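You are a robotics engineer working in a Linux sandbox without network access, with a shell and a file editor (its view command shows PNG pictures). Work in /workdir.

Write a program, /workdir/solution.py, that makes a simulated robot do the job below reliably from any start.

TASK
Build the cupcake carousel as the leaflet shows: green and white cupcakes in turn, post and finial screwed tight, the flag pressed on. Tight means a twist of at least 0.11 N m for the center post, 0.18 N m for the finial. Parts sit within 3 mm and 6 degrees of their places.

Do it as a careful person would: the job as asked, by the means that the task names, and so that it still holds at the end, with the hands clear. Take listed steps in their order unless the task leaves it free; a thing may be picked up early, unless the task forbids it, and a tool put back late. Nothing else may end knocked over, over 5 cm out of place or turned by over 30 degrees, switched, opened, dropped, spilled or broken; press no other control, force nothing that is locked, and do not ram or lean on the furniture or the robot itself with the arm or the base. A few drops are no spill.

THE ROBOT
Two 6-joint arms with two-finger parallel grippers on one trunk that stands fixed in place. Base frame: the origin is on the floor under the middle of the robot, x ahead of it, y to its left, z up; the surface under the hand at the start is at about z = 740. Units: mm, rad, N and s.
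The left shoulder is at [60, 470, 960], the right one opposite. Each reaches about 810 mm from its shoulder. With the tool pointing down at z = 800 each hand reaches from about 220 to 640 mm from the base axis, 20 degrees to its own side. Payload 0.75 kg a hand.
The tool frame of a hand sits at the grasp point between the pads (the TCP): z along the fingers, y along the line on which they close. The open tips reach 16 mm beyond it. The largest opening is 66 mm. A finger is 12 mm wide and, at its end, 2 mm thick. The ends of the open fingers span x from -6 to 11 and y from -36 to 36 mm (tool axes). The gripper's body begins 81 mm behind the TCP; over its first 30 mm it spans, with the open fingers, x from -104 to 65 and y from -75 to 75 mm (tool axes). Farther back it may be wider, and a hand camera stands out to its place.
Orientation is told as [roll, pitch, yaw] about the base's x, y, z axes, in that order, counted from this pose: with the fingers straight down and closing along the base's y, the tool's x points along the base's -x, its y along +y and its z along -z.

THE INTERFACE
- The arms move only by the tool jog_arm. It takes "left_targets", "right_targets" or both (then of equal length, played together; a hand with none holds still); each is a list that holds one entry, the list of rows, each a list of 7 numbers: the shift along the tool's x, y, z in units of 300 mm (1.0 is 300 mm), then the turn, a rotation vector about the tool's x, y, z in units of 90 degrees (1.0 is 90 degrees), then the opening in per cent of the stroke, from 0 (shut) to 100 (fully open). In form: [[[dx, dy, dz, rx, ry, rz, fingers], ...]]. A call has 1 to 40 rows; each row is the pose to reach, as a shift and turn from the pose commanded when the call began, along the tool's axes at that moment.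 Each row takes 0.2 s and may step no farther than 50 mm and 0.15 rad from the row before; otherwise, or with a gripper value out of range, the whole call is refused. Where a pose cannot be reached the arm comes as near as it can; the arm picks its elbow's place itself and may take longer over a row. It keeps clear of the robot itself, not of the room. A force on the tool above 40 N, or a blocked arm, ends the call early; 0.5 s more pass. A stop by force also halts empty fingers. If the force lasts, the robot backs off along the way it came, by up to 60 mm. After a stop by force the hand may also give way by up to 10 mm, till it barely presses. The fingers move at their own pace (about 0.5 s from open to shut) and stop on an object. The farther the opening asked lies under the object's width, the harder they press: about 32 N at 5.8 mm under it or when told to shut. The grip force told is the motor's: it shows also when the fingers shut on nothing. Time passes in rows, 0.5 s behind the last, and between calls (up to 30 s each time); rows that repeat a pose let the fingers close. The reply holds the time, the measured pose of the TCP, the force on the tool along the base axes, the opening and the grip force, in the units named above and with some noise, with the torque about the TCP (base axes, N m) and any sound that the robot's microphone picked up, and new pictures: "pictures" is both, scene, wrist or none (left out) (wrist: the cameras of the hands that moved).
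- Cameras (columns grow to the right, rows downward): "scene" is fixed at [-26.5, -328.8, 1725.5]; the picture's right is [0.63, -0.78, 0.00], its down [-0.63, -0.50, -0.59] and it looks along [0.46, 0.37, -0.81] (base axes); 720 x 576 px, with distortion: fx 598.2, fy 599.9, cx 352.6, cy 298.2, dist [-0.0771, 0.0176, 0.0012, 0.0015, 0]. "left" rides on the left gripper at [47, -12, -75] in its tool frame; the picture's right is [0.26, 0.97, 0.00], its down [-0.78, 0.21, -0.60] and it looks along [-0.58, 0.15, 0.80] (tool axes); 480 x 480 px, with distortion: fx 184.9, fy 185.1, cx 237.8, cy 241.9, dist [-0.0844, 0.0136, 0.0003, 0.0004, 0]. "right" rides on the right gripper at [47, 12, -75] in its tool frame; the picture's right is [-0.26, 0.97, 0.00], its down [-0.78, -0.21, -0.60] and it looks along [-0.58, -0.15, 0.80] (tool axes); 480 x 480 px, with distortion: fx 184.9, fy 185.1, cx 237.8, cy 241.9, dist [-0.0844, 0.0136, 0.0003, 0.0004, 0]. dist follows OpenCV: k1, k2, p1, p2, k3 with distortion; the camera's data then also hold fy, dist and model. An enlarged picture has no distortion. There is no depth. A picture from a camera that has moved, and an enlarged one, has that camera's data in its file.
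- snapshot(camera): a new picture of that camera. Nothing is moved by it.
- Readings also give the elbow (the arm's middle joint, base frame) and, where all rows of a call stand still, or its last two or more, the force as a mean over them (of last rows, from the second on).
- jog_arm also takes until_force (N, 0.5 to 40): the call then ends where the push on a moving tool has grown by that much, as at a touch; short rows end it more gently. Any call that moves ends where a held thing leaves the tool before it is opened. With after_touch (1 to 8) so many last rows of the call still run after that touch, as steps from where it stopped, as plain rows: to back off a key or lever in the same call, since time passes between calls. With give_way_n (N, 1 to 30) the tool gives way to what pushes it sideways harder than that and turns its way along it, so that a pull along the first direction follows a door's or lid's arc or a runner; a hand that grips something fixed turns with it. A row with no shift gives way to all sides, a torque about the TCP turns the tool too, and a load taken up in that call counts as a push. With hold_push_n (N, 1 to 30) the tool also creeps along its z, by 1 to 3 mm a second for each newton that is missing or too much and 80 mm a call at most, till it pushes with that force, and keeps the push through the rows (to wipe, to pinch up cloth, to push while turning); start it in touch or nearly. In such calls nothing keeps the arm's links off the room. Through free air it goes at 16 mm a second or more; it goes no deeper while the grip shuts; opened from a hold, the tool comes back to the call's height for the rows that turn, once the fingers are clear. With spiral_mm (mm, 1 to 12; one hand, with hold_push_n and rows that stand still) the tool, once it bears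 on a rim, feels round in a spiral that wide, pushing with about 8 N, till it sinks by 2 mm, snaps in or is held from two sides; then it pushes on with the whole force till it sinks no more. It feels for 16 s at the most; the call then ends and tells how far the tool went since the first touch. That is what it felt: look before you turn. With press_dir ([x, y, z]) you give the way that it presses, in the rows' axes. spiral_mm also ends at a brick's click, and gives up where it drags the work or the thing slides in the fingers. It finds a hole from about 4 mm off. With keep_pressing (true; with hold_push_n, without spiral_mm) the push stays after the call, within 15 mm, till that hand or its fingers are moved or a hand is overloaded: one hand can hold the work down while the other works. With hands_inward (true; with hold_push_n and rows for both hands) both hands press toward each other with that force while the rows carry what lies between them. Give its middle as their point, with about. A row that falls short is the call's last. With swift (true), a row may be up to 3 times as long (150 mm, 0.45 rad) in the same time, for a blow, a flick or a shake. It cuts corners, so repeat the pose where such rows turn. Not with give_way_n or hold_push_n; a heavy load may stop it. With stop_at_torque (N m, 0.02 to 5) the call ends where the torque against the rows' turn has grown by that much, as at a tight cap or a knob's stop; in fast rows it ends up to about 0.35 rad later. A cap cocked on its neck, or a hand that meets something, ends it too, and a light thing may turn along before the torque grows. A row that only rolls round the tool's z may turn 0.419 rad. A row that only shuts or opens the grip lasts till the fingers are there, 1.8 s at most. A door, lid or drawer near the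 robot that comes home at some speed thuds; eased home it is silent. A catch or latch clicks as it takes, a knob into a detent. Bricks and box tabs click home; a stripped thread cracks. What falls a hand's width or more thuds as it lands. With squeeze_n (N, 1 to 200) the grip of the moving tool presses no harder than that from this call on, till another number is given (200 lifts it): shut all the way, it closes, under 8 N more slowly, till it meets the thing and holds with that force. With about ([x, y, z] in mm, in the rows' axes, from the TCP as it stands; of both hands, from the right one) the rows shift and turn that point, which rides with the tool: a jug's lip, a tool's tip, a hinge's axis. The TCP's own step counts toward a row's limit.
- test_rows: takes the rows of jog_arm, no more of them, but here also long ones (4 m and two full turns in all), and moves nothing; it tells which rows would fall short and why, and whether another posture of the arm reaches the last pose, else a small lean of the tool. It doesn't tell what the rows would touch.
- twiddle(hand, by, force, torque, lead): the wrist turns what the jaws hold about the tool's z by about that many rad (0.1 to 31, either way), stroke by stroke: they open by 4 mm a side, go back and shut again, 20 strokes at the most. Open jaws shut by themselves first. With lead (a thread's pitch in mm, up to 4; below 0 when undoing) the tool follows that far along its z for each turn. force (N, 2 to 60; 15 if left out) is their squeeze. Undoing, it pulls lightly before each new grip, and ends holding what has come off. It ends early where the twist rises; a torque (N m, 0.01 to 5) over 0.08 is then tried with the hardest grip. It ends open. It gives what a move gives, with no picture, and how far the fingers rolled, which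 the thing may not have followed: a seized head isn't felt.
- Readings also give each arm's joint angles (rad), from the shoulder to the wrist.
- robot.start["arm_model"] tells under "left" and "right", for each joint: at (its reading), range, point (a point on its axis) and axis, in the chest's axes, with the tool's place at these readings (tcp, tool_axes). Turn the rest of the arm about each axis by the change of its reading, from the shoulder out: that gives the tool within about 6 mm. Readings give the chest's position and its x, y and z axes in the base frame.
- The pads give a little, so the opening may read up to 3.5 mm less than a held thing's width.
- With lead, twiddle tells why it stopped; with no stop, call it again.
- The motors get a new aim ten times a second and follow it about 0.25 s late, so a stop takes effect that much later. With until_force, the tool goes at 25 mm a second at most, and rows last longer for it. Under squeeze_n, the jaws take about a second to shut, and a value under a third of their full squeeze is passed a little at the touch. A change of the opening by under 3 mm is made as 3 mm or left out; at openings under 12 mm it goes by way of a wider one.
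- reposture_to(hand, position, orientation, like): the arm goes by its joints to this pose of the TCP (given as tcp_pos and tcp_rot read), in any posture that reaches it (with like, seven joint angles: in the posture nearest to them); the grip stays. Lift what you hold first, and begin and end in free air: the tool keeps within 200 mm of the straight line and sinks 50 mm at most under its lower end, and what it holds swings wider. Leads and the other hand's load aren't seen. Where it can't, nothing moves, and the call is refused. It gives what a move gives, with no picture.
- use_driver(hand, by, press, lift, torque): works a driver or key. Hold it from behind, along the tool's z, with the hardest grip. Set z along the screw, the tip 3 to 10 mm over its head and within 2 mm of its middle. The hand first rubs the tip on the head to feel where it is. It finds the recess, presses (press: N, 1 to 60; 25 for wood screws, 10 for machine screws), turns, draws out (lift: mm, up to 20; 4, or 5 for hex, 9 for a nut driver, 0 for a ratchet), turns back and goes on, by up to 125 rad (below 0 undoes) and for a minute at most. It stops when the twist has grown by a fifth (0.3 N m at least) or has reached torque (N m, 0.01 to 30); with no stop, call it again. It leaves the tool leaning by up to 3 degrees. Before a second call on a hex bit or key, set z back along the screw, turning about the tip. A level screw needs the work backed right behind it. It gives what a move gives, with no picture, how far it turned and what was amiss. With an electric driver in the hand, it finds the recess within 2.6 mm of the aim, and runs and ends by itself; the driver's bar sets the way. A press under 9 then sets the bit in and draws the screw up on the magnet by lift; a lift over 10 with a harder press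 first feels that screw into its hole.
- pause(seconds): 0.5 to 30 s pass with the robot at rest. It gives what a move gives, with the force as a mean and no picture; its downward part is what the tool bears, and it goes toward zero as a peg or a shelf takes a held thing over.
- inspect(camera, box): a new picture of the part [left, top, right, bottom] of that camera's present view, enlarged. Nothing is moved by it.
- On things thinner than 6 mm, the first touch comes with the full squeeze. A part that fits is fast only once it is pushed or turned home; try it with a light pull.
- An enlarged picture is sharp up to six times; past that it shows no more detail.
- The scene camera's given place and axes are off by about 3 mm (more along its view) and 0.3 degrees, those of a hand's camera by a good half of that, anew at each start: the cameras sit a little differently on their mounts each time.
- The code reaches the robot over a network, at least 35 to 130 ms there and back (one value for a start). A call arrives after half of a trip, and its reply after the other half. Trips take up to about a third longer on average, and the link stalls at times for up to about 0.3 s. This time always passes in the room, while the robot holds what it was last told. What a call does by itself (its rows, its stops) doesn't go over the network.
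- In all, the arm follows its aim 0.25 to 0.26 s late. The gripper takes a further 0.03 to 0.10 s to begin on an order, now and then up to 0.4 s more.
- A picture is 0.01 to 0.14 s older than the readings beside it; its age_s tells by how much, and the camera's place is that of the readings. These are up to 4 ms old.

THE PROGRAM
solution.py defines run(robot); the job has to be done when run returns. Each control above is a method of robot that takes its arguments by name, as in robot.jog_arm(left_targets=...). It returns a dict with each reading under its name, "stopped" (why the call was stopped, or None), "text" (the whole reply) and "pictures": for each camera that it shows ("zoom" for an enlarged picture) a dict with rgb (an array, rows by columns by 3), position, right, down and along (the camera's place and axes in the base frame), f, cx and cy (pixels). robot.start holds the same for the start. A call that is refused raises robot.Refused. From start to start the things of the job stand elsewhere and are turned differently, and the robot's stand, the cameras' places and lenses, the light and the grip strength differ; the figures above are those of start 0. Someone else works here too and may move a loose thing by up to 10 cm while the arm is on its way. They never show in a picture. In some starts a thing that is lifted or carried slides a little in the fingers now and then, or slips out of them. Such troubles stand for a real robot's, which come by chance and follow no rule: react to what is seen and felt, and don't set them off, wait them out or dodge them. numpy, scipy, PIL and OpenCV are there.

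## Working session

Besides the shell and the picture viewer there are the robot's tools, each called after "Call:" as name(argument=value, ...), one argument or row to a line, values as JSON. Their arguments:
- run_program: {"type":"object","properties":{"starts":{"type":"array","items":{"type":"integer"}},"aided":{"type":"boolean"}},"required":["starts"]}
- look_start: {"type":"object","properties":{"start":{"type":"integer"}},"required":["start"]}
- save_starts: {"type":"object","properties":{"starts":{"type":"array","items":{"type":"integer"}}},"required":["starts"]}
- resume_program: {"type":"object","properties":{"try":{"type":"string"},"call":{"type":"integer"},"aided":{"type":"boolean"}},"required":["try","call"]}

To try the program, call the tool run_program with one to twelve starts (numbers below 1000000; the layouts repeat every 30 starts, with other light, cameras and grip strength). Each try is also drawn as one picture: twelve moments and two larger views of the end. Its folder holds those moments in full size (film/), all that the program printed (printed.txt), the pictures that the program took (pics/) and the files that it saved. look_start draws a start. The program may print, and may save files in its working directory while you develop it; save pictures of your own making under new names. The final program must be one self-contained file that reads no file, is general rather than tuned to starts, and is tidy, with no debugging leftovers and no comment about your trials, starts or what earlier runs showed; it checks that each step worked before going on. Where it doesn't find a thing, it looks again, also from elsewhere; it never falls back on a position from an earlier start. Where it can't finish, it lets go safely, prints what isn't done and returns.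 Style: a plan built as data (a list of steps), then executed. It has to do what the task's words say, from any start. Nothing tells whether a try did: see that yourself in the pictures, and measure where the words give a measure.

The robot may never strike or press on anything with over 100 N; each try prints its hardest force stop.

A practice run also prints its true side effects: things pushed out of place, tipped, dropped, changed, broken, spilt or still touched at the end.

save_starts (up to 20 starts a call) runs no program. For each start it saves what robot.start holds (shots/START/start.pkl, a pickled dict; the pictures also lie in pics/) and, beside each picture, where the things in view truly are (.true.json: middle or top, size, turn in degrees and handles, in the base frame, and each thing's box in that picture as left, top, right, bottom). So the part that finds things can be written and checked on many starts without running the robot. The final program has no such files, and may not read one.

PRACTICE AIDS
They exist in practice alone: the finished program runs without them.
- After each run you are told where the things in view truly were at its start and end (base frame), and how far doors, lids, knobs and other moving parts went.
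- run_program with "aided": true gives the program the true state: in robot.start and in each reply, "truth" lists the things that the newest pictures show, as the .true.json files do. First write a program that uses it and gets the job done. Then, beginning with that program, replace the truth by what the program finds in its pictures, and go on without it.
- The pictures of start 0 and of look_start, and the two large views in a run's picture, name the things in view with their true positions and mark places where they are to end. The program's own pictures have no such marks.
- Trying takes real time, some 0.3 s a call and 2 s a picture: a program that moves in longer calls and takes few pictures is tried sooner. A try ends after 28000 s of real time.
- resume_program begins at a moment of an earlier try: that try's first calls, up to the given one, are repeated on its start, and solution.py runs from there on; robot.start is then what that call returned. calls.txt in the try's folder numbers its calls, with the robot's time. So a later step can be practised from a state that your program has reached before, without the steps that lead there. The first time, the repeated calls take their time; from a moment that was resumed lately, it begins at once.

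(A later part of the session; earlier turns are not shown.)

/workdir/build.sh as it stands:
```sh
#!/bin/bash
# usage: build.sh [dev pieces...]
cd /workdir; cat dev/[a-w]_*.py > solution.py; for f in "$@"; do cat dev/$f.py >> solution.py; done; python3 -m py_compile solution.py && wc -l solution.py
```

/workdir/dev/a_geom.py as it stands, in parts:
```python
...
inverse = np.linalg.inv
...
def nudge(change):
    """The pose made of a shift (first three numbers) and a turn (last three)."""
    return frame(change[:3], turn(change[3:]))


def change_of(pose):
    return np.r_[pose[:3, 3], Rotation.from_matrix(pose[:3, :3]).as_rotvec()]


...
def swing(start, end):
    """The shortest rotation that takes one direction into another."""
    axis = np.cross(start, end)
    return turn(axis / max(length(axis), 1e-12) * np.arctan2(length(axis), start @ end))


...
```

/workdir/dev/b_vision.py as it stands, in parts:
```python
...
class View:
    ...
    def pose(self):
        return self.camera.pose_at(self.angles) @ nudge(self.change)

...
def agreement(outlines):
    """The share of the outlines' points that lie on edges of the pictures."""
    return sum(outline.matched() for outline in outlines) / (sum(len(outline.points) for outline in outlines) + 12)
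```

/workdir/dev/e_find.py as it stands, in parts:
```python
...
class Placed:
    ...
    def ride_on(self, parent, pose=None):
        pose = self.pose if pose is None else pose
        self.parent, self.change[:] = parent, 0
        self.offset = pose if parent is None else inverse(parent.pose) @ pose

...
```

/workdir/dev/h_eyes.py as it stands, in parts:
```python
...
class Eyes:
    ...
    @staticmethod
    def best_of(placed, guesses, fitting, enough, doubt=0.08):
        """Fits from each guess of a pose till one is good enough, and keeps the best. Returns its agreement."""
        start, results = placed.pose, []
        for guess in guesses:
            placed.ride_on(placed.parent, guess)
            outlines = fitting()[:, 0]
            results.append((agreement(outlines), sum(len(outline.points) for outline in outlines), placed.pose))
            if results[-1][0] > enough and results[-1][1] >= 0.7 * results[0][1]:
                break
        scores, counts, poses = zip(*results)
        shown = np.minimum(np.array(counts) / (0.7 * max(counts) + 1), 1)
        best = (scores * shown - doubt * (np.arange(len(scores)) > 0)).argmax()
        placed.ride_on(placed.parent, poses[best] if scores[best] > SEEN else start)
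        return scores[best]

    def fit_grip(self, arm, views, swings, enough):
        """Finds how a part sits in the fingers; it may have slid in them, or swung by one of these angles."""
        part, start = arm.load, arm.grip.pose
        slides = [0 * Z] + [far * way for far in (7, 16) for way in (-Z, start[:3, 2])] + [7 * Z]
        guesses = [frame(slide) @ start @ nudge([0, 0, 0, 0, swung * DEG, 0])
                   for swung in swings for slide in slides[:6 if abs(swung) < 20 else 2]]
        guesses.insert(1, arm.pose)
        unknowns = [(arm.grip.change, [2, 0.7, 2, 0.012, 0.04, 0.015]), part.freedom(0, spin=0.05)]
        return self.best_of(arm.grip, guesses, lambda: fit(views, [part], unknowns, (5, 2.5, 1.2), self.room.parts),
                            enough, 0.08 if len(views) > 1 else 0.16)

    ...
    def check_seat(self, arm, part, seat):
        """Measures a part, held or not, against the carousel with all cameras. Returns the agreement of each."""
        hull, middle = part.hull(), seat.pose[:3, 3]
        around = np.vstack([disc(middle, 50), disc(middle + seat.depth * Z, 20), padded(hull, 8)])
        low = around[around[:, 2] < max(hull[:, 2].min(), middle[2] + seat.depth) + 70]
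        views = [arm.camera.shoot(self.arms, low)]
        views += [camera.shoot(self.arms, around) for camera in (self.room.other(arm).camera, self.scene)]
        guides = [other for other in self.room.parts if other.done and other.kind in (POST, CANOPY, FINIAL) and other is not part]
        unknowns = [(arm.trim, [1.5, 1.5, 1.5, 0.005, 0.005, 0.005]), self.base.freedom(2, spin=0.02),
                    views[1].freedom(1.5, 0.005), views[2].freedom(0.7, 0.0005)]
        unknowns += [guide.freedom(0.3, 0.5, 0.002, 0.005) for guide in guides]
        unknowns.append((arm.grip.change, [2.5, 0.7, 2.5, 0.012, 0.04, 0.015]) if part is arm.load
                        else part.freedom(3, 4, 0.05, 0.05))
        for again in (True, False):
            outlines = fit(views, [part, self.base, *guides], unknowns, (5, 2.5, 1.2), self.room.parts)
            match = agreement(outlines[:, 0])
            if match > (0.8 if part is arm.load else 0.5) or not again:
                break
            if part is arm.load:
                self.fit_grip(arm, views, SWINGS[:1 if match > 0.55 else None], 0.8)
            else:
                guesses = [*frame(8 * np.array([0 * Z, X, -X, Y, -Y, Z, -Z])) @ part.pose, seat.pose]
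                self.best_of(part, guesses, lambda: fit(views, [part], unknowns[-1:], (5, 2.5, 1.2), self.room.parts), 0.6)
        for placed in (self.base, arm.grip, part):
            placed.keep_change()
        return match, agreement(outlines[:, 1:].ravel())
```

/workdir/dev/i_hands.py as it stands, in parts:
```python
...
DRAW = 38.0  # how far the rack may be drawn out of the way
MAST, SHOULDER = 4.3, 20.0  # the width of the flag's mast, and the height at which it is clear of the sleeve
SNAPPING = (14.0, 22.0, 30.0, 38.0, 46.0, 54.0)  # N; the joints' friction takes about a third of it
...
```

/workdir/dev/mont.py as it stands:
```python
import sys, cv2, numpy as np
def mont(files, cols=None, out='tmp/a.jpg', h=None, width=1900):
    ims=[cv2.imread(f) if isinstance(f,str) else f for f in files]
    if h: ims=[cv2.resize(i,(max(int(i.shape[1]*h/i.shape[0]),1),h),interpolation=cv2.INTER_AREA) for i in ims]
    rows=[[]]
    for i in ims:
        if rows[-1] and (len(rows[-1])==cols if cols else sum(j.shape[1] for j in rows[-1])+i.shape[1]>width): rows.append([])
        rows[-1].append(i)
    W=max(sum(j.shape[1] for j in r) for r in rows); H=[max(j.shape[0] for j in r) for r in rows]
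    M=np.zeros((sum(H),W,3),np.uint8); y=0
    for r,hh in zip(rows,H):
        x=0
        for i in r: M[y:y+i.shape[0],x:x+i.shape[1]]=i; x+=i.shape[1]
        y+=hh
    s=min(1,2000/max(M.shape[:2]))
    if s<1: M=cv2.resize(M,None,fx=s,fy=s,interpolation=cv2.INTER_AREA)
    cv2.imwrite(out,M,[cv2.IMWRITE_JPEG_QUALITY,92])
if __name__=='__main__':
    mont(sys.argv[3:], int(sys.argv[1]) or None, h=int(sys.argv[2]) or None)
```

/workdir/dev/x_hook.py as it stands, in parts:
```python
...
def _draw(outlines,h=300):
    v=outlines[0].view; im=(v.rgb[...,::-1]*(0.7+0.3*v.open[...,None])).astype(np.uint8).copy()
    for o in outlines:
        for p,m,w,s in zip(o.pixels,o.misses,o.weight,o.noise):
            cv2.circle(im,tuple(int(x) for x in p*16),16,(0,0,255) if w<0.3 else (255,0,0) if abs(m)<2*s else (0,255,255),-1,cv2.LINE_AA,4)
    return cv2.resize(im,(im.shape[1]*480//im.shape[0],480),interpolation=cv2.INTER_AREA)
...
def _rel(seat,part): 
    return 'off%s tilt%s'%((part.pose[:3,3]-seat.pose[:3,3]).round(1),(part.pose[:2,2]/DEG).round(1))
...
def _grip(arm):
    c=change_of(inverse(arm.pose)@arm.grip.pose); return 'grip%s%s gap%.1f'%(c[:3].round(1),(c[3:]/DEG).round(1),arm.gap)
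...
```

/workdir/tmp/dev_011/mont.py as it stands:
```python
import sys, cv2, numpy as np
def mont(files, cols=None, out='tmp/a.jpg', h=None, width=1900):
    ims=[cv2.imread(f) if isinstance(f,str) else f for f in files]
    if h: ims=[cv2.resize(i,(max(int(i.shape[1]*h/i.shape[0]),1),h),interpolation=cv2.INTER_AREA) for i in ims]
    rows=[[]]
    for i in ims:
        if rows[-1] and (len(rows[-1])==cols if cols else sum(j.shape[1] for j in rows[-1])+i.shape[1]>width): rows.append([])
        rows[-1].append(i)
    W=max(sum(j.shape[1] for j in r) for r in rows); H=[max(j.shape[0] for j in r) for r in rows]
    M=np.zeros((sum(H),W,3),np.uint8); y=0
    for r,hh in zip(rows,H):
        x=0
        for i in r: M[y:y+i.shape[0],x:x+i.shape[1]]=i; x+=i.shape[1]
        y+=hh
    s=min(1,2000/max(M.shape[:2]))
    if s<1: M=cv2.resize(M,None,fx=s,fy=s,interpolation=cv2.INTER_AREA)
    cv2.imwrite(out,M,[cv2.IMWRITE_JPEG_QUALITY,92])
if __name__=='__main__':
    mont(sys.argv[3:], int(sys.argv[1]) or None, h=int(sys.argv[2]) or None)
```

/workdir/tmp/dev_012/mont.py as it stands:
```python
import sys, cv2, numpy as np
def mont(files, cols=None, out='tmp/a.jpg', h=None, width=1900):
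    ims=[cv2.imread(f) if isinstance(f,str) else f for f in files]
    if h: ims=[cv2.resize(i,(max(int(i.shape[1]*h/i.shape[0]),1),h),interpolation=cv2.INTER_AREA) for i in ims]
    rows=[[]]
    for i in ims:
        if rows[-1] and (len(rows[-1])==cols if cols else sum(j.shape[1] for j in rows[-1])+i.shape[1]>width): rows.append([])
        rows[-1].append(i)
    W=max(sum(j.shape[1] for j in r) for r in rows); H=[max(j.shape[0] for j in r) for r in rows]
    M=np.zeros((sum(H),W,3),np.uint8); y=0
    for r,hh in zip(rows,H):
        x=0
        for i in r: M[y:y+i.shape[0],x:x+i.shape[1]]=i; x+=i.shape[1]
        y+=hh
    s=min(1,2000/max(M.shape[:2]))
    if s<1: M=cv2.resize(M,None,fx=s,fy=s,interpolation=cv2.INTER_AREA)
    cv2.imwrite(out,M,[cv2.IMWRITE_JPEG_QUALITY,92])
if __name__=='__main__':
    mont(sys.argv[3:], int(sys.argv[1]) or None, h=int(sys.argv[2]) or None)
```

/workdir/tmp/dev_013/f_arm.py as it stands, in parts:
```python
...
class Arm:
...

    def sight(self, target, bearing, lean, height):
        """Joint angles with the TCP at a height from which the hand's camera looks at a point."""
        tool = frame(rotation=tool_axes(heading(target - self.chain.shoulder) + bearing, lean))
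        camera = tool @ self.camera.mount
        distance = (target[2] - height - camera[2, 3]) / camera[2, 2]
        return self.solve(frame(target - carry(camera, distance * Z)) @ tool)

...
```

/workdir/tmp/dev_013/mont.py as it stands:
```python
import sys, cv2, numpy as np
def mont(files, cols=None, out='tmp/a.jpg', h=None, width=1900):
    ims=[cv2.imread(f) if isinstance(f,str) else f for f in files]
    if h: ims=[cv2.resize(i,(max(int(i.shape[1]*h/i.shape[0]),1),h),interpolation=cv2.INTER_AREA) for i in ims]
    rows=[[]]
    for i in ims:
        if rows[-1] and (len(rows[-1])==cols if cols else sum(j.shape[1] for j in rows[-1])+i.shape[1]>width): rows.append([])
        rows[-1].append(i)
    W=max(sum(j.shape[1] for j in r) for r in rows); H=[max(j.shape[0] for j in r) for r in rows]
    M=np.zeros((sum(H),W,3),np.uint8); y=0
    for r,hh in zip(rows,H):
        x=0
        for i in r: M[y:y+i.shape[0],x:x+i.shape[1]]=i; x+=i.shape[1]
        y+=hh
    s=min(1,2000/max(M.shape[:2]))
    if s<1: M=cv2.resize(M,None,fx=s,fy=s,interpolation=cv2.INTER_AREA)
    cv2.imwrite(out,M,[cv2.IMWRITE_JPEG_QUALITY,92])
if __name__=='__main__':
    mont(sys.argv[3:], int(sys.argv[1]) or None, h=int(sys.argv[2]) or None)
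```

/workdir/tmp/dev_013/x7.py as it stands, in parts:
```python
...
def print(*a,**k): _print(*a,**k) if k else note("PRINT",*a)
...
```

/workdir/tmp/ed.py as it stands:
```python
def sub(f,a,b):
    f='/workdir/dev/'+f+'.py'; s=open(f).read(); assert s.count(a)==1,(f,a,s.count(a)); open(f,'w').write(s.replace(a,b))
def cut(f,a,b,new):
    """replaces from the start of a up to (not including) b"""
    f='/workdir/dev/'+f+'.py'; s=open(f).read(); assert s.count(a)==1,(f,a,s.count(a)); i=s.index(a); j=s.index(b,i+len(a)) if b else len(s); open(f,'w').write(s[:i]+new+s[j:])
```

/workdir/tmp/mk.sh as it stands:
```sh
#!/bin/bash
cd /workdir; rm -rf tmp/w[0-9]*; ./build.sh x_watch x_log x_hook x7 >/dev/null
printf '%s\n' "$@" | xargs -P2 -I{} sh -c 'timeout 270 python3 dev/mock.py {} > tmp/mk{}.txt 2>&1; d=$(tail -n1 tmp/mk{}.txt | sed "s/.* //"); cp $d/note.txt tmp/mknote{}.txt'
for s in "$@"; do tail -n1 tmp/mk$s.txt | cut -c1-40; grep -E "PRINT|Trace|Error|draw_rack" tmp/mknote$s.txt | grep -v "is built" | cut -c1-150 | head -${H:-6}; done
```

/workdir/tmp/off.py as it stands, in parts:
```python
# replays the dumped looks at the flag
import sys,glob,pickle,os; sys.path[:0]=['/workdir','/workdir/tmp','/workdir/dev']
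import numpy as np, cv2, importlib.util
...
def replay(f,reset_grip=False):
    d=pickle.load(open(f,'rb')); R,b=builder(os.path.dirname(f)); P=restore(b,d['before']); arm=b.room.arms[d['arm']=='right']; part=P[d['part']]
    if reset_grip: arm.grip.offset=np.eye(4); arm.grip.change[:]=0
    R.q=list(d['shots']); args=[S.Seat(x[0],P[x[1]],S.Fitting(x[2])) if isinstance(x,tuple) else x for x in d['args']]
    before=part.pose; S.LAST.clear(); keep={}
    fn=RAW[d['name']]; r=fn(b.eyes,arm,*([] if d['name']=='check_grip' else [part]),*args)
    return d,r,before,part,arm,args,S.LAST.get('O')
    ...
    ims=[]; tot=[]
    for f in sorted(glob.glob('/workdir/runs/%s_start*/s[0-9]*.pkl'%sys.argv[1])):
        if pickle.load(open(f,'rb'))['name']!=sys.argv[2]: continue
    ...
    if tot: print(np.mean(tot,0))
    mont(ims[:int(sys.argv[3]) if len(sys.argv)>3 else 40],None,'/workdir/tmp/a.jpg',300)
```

```bash
cd /workdir && sed -i 's/MAST, SHOULDER = 4.3, 20.0/MAST, SHOULDER = 4.3, 22.0/' dev/i_hands.py && ./build.sh x_watch x_log x_hook x7 && mkdir -p tmp/dev_014 && cp dev/*.py tmp/dev_014/ && sed -i 's/^    for p,(n,o,c,r,d) in zip(P,st\[.parts.\]): p.parent=ref(r); p.change\[:\]=c; p.done=d/&\n    for p,q in zip(P,st.get("squash",[])): p.squash=q/' tmp/off.py && timeout 550 python3 tmp/off.py 013 check_seat | grep held | grep "start44\|start8\|start2/\|start6"
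```

```text
2121 solution.py
start2/s0917 0.64 (0.51) off[ 1.8  2.8 19.5] tilt[-1.5  0.2] held
start2/s0927 0.66 (0.59) off[ 0.2 -0.   1.7] tilt[-0.2  0.5] held
start2/s0935 0.36 (0.28) off[-4.8 -3.2  3.9] tilt[-5.6 -7. ] held
start44/s1022 0.64 (0.68) off[-3.1 -3.   9.9] tilt[10.1  4.6] held
start44/s1028 0.44 (0.42) off[-4.2 -2.6 25.1] tilt[-1.1  0.6] held
start44/s1038 0.52 (0.41) off[8.1 1.7 9.5] tilt[-12.4  -0.5] held
start44/s1048 0.47 (0.32) off[ -5.3  -5.1 -19.2] tilt[13.9  2. ] held
start44/s1055 0.36 (0.31) off[-4.2 -4.6 27. ] tilt[10.8  4.2] held
start44/s1063 0.36 (0.32) off[-4.  -1.9 -2.5] tilt[4.5 0.2] held
start44/s1074 0.22 (0.23) off[ -4.1  -4.3 -20.1] tilt[-1.5 -0.5] held
start44/s1129 0.74 (0.76) off[ 2.5  2.8 21.5] tilt[-0.3 -0.4] held
start44/s1135 0.76 (0.75) off[ 1.7  1.9 13.7] tilt[-2.1 -1.1] held
start44/s1142 0.70 (0.70) off[-0.3 -0.2  1.3] tilt[0.5 0.5] held
start44/s1149 0.69 (0.71) off[-0.3 -0.5  0. ] tilt[0.3 0.1] held
start6/s0942 0.65 (0.61) off[-1.3  1.6 28.1] tilt[-1. -2.] held
start6/s0952 0.63 (0.63) off[-0.3  0.1  2. ] tilt[-0.4 -0.7] held
start6/s0960 0.53 (0.59) off[ 0.8 -1.1 -2.4] tilt[ 0.6 -1.1] held
start8/s0996 0.52 (0.50) off[ 2.1  2.  25. ] tilt[-1.  -1.7] held
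start8/s1003 0.50 (0.54) off[2.1 3.4 9.3] tilt[-3.7 -3.2] held
start8/s1011 0.65 (0.67) off[-0.4  5.2 24.1] tilt[-1.4 -1.5] held
start8/s1019 0.65 (0.66) off[-0.5  1.9 13.7] tilt[-0.5 -1.7] held
start8/s1029 0.63 (0.64) off[ 0.1 -0.1  3. ] tilt[-0.8 -0.7] held
start8/s1037 0.61 (0.65) off[0.8 0.4 0.3] tilt[-0.  -0.2] held
```

```bash
cd /workdir && cat > tmp/o3.py <<'EOF'
import sys; sys.path.insert(0,'/workdir/tmp')
from off import *
ims=[]
for f in sys.argv[1:]:
    d,r,before,part,arm,args,O=replay('/workdir/runs/'+f+'.pkl',True)
    print(f,r,S._grip(arm), S._rel(args[0],part) if args else '')
    ims.append(np.hstack([S._draw(o) for o in O]))
mont(ims,1,'/workdir/tmp/a.jpg',420)
EOF
timeout 200 python3 tmp/o3.py 013_start44/s1022 013_start44/s1028
```

```text
013_start44/s1022 (0.4308516577386462, 0.8072234659718825) grip[ 1.5 -0.5 -3.4][-0.2  2.3 -0.5] gap11.7 off[ 2.5  0.6 27.6] tilt[-1.7 -1.2]
013_start44/s1028 (0.5888934900849665, 0.777631506185925) grip[-0.7 -0.9  1. ][-0.2  4.3 -0.2] gap11.7 off[ 4.7  1.6 39. ] tilt[-14.5  -1.2]
```

```bash
cd /workdir && cat > tmp/e5.py <<'EOF'
import sys; sys.path.insert(0,'tmp')
from ed import *
sub('h_eyes','''    def best_of(placed, guesses, fitting, enough, doubt=0.08):
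        """Fits from each guess of a pose till one is good enough, and keeps the best. Returns its agreement."""''','''    def best_of(placed, guesses, fitting, enough, likely=1, doubt=0.08):
        """Fits from each guess of a pose till one is good enough, and keeps the best. Returns its agreement.

        The first guesses are the likely ones; any other has to be better than these by the doubt.
        """''')
sub('h_eyes',"(0.7 * max(counts) + 1), 1)","(0.7 * max(counts[0], np.median(counts)) + 1), 1)")
sub('h_eyes',"(np.arange(len(scores)) > 0)","(np.arange(len(scores)) >= likely)")
sub('h_eyes',"enough, 0.08 if len(views) > 1 else 0.16)","enough, 2, 0.08 if len(views) > 1 else 0.16)")
EOF
python3 tmp/e5.py; ./build.sh x_watch x_log x_hook x7; timeout 550 python3 tmp/off.py 013 check_seat > tmp/r1.txt; grep "start44\|start8\|start2/" tmp/r1.txt | grep held; timeout 300 python3 tmp/off.py 013 check_grip | awk '{print}' | sed 's/  */ /g' | grep "start44\|start8\|^\["
```

```text
2124 solution.py
start2/s0917 0.64 (0.51) off[ 1.8  2.8 19.5] tilt[-1.5  0.2] held
start2/s0927 0.66 (0.59) off[ 0.2 -0.   1.7] tilt[-0.2  0.5] held
start2/s0935 0.36 (0.28) off[-4.8 -3.2  3.9] tilt[-5.6 -7. ] held
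start44/s1022 0.64 (0.68) off[-3.1 -3.   9.9] tilt[10.1  4.6] held
start44/s1028 0.60 (0.42) off[ 4.8  1.3 38.9] tilt[-14.6  -0.9] held
start44/s1038 0.52 (0.41) off[8.1 1.7 9.5] tilt[-12.4  -0.5] held
start44/s1048 0.47 (0.32) off[ -5.3  -5.1 -19.2] tilt[13.9  2. ] held
start44/s1055 0.31 (0.31) off[ 0.4 -2.  17.4] tilt[3.8 0.3] held
start44/s1063 0.35 (0.32) off[ 5.   1.4 16.9] tilt[-8.  -5.1] held
start44/s1074 0.22 (0.23) off[ -4.1  -4.3 -20.1] tilt[-1.5 -0.5] held
start44/s1129 0.74 (0.76) off[ 2.5  2.8 21.5] tilt[-0.3 -0.5] held
start44/s1135 0.75 (0.75) off[ 1.6  1.9 13.7] tilt[-2.1 -1.2] held
start44/s1142 0.72 (0.70) off[-0.7 -0.5  1.3] tilt[0.9 0.7] held
start44/s1149 0.70 (0.71) off[-0.5 -0.5  0. ] tilt[0.5 0.1] held
start8/s0996 0.52 (0.50) off[ 2.1  2.  25. ] tilt[-1.  -1.7] held
start8/s1003 0.50 (0.54) off[2.1 3.4 9.3] tilt[-3.7 -3.2] held
start8/s1011 0.65 (0.67) off[-0.4  5.2 24.1] tilt[-1.4 -1.5] held
start8/s1019 0.65 (0.66) off[-0.5  1.9 13.7] tilt[-0.5 -1.7] held
start8/s1029 0.63 (0.64) off[ 0.1 -0.1  3. ] tilt[-0.8 -0.7] held
start8/s1037 0.61 (0.65) off[0.8 0.4 0.3] tilt[-0.  -0.2] held
start44/s1013 0.49 (0.53) [ 0.8 -0.7 -0.8] [-0.3 0.6 -0.6]
start44/s1019 0.57 (0.71) [0.3 0.7 8.5] [-0.1 2.2 0. ]
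start44/s1025 0.37 (0.54) [-0.9 -0.4 -0.5] [-0.3 3. -0.5]
start44/s1050 0.44 (0.39) [-1.7 0.3 16.3] [0. 0.1 0.1]
start44/s1052 0.37 (0.38) [4.2 0.1 2.8] [-0.3 2.5 -0.4]
start44/s1075 0.34 (0.20) [-0.4 -0.1 -0.8] [ 0.1 -0.4 0.2]
start44/s1077 0.36 (0.23) [ 0.2 0.5 -1.1] [ 0.4 44.4 0.4]
start44/s1080 0.44 (0.36) [ 9.2 1.1 -0.9] [ 0.4 -12.6 1. ]
start44/s1123 0.83 (0.82) [-1.3 0.3 -0.2] [-0. -0.4 0.1]
start44/s1126 0.78 (0.77) [-0.9 0.5 -1. ] [-0.1 0.1 0.1]
start8/s0989 0.45 (0.46) [0. 1.3 1.3] [ 0.7 -0.1 1.1]
start8/s0993 0.51 (0.59) [-2.5 -0.3 -1.5] [-0.3 40. 0.1]
start8/s1005 0.47 (0.62) [-6.1 -1. 3.4] [-0.3 37.6 0.3]
start8/s1008 0.52 (0.59) [-0.1 1.3 0.8] [ 0.6 -0.3 0.9]
[0.53 2.51]
```

```bash
cd /workdir && cat > tmp/e6.py <<'EOF'
import sys; sys.path.insert(0,'tmp')
from ed import *
sub('f_arm','''    def sight(self, target''','''    def centre_grip(self):
        """Takes a held part to be midway between the pads again; only along them can it slide and swing."""
        self.grip.ride_on(self, self.pose @ nudge(change_of(inverse(self.pose) @ self.grip.pose) * [1, 0, 1, 0, 1, 0]))

    def sight(self, target''')
sub('h_eyes',"""        part, start = arm.load, arm.grip.pose
""","""        arm.centre_grip()
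        part, start = arm.load, arm.grip.pose
""")
sub('h_eyes',"""        hull, middle = part.hull(), seat.pose[:3, 3]
""","""        arm.centre_grip()
        hull, middle = part.hull(), seat.pose[:3, 3]
""")
EOF
python3 tmp/e6.py; ./build.sh x_watch x_log x_hook x7; timeout 550 python3 tmp/off.py 013 check_seat > tmp/r2.txt; paste tmp/r1.txt <(cut -d' ' -f2- tmp/r2.txt) | grep held | sed -e 's/  */ /g' -e 's/held//g' -e 's/tilt//g' -e 's/off//g' | grep -v start44 | cut -c6-130;  H=4 tmp/mk.sh 2 7; cp dev/*.py tmp/dev_014/
```

```text
2130 solution.py
12/s1132 0.60 (0.60) [-0.2 -0.3 23.4] [-1. -1.1] 	0.59 (0.60) [-0.1 -0.2 23.4] [-1.2 -1.2] 
12/s1140 0.56 (0.56) [-0.8 -0. 10.8] [-0.6 -1.1] 	0.42 (0.56) [-0.7 -0.1 11.1] [-0.5 1.7] 
12/s1150 0.50 (0.60) [-0.6 -0.4 3.4] [ 0. -1.3] 	0.51 (0.60) [-0.3 -0.4 3.3] [-0.3 -1.1] 
12/s1158 0.48 (0.59) [0. 0. 0.4] [-1.1 -1.1] 	0.48 (0.59) [0.1 0.1 0.4] [-1.2 -1.2] 
2/s0917 0.64 (0.51) [ 1.8 2.8 19.5] [-1.5 0.2] 	0.62 (0.51) [ 1.8 2.8 19.5] [-1.4 0.2] 
2/s0927 0.66 (0.59) [ 0.2 -0. 1.7] [-0.2 0.5] 	0.60 (0.59) [ 0.2 -0.1 1.7] [-0.2 0.5] 
2/s0935 0.36 (0.28) [-4.8 -3.2 3.9] [-5.6 -7. ] 	0.51 (0.28) [-1.6 0.1 0.9] [-6.9 -8.2] 
31/s1127 0.75 (0.74) [ 1. 2. 24.3] [-0.1 -0.2] 	0.75 (0.74) [ 1.1 2. 24.2] [-0.2 -0.3] 
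31/s1134 0.84 (0.84) [ 0.1 -0.2 1.7] [-0.2 0.1] 	0.80 (0.84) [-0.1 -0.1 1.8] [-0.3 2.3] 
31/s1142 0.83 (0.82) [ 0.2 -0.4 0.3] [-0.3 -0.1] 	0.87 (0.82) [ 0.2 -0.5 0.4] [-0.4 0. ] 
33/s0960 0.72 (0.75) [ 1.7 1.3 22.3] [ 0.6 -0.4] 	0.76 (0.75) [ 1.7 1.3 22.3] [ 0.4 -0.3] 
33/s0968 0.79 (0.78) [-0.1 0.3 1.9] [1.3 0.1] 	0.75 (0.78) [-0.1 0.3 1.9] [1.3 0.1] 
33/s0978 0.64 (0.52) [-0. 0.1 1.7] [ 0. -0.7] 	0.68 (0.52) [-0. 0. 2.3] [-0.3 -0.3] 
33/s0995 0.78 (0.67) [-1.3 -1. 3.1] [0.7 0.4] 	0.78 (0.67) [-1.4 -1.1 3.1] [0.8 0.5] 
33/s1002 0.83 (0.82) [-0.7 -0.8 1.9] [0.9 0.1] 	0.81 (0.82) [-0.4 -0.6 1.8] [ 0.6 -0. ] 
35/s0917 0.81 (0.81) [ 0.9 0.8 24.5] [-0.4 0.6] 	0.81 (0.81) [ 0.9 0.8 24.5] [-0.4 0.5] 
35/s0924 0.80 (0.80) [-0.2 -0.5 1.7] [-0.1 -0.2] 	0.80 (0.80) [-0.2 -0.5 1.7] [-0.1 -0.2] 
35/s0931 0.79 (0.80) [ 0. -0.2 0.6] [-0.2 -0.4] 	0.79 (0.80) [ 0.1 -0.2 0.6] [-0.2 -0.4] 
39/s0963 0.55 (0.55) [ 2.1 2.6 26.5] [1.1 0.8] 	0.55 (0.55) [ 2.1 2.6 26.5] [1.1 0.8] 
39/s0972 0.59 (0.60) [-0.2 -0.3 2. ] [0.6 0.3] 	0.61 (0.60) [-0.2 -0.2 2. ] [0.7 0.1] 
39/s0979 0.61 (0.61) [-0.2 -0.1 0.7] [-0.1 -0. ] 	0.61 (0.61) [-0.2 -0.1 0.7] [-0.1 -0. ] 
4/s1081 0.53 (0.54) [ 1.1 1.9 23.8] [-0.5 0. ] 	0.52 (0.54) [ 1. 1.9 23.8] [-0.4 0. ] 
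4/s1088 0.50 (0.58) [-0.5 0.3 1.4] [-0.4 0.3] 	0.48 (0.58) [-0.6 0.3 1.4] [-0.3 0. ] 
4/s1095 0.50 (0.55) [-0.5 -0.1 0.5] [-0.2 -0.1] 	0.50 (0.55) [-0.5 -0.1 0.5] [-0.2 -0.1] 
41/s0909 0.54 (0.52) [ 0.3 0.6 22.6] [-0.2 0.4] 	0.58 (0.52) [-0.2 0.5 22.8] [0.1 0.4] 
41/s0916 0.50 (0.48) [-0. 0. 2.] [-0. 0.7] 	0.49 (0.48) [-0.2 0. 2. ] [0.3 0.7] 
41/s0923 0.52 (0.52) [ 0.4 -0.9 1.1] [-0.4 1.4] 	0.51 (0.52) [ 0.4 -0.8 1. ] [-0.2 1.2] 
48/s1156 0.59 (0.62) [ 1.1 2. 23.6] [-0.9 -0.2] 	0.60 (0.62) [ 1.1 2. 23.6] [-0.9 -0.2] 
48/s1163 0.60 (0.60) [ 1.4 1.2 11.3] [-1. 1.3] 	0.59 (0.60) [ 1.8 1. 11.2] [0. 1.4] 
48/s1172 0.61 (0.62) [0.3 0.3 1.4] [ 0. -0.1] 	0.59 (0.62) [0.4 0.3 1.4] [-0.1 -0. ] 
48/s1179 0.63 (0.67) [-0. 0.7 0.3] [ 0.3 -0.4] 	0.64 (0.67) [0.1 0.7 0.3] [ 0.2 -0.4] 
6/s0942 0.65 (0.61) [-1.3 1.6 28.1] [-1. -2.] 	0.65 (0.61) [-1.3 1.6 28.2] [-1.1 -1.9] 
6/s0952 0.63 (0.63) [-0.3 0.1 2. ] [-0.4 -0.7] 	0.63 (0.63) [-0.3 0.1 1.9] [-0.4 -0.6] 
6/s0960 0.53 (0.59) [ 0.8 -1.1 -2.4] [ 0.6 -1.1] 	0.52 (0.59) [ 0.2 -0.2 0.5] [-0.1 0.3] 
8/s0996 0.52 (0.50) [ 2.1 2. 25. ] [-1. -1.7] 	0.51 (0.50) [ 2.1 2. 25. ] [-1. -1.7] 
8/s1003 0.50 (0.54) [2.1 3.4 9.3] [-3.7 -3.2] 	0.46 (0.54) [2. 4. 0.5] [-3. -1.9] 
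8/s1011 0.65 (0.67) [-0.4 5.2 24.1] [-1.4 -1.5] 	0.64 (0.67) [-0.4 5.2 24.1] [-1.3 -1.8] 
8/s1019 0.65 (0.66) [-0.5 1.9 13.7] [-0.5 -1.7] 	0.65 (0.66) [-0.5 1.9 13.8] [-0.5 -1.8] 
8/s1029 0.63 (0.64) [ 0.1 -0.1 3. ] [-0.8 -0.7] 	0.63 (0.64) [ 0.1 -0.1 3. ] [-0.8 -0.7] 
8/s1037 0.61 (0.65) [0.8 0.4 0.3] [-0. -0.2] 	0.61 (0.65) [0.8 0.4 0.3] [-0. -0.2] 
2 cpu 51 sim 1388 calls 697 /workdir/tmp
[369 683s r21 c22] PRINT Trying again: no hand can bring a green cupcake to its place.
[369 683s r21 c22] >> draw_rack green cupcake
[377 701s r22 c22] draw_rack green cupcake -> True 
7 cpu 44 sim 1372 calls 694 /workdir/tmp
```

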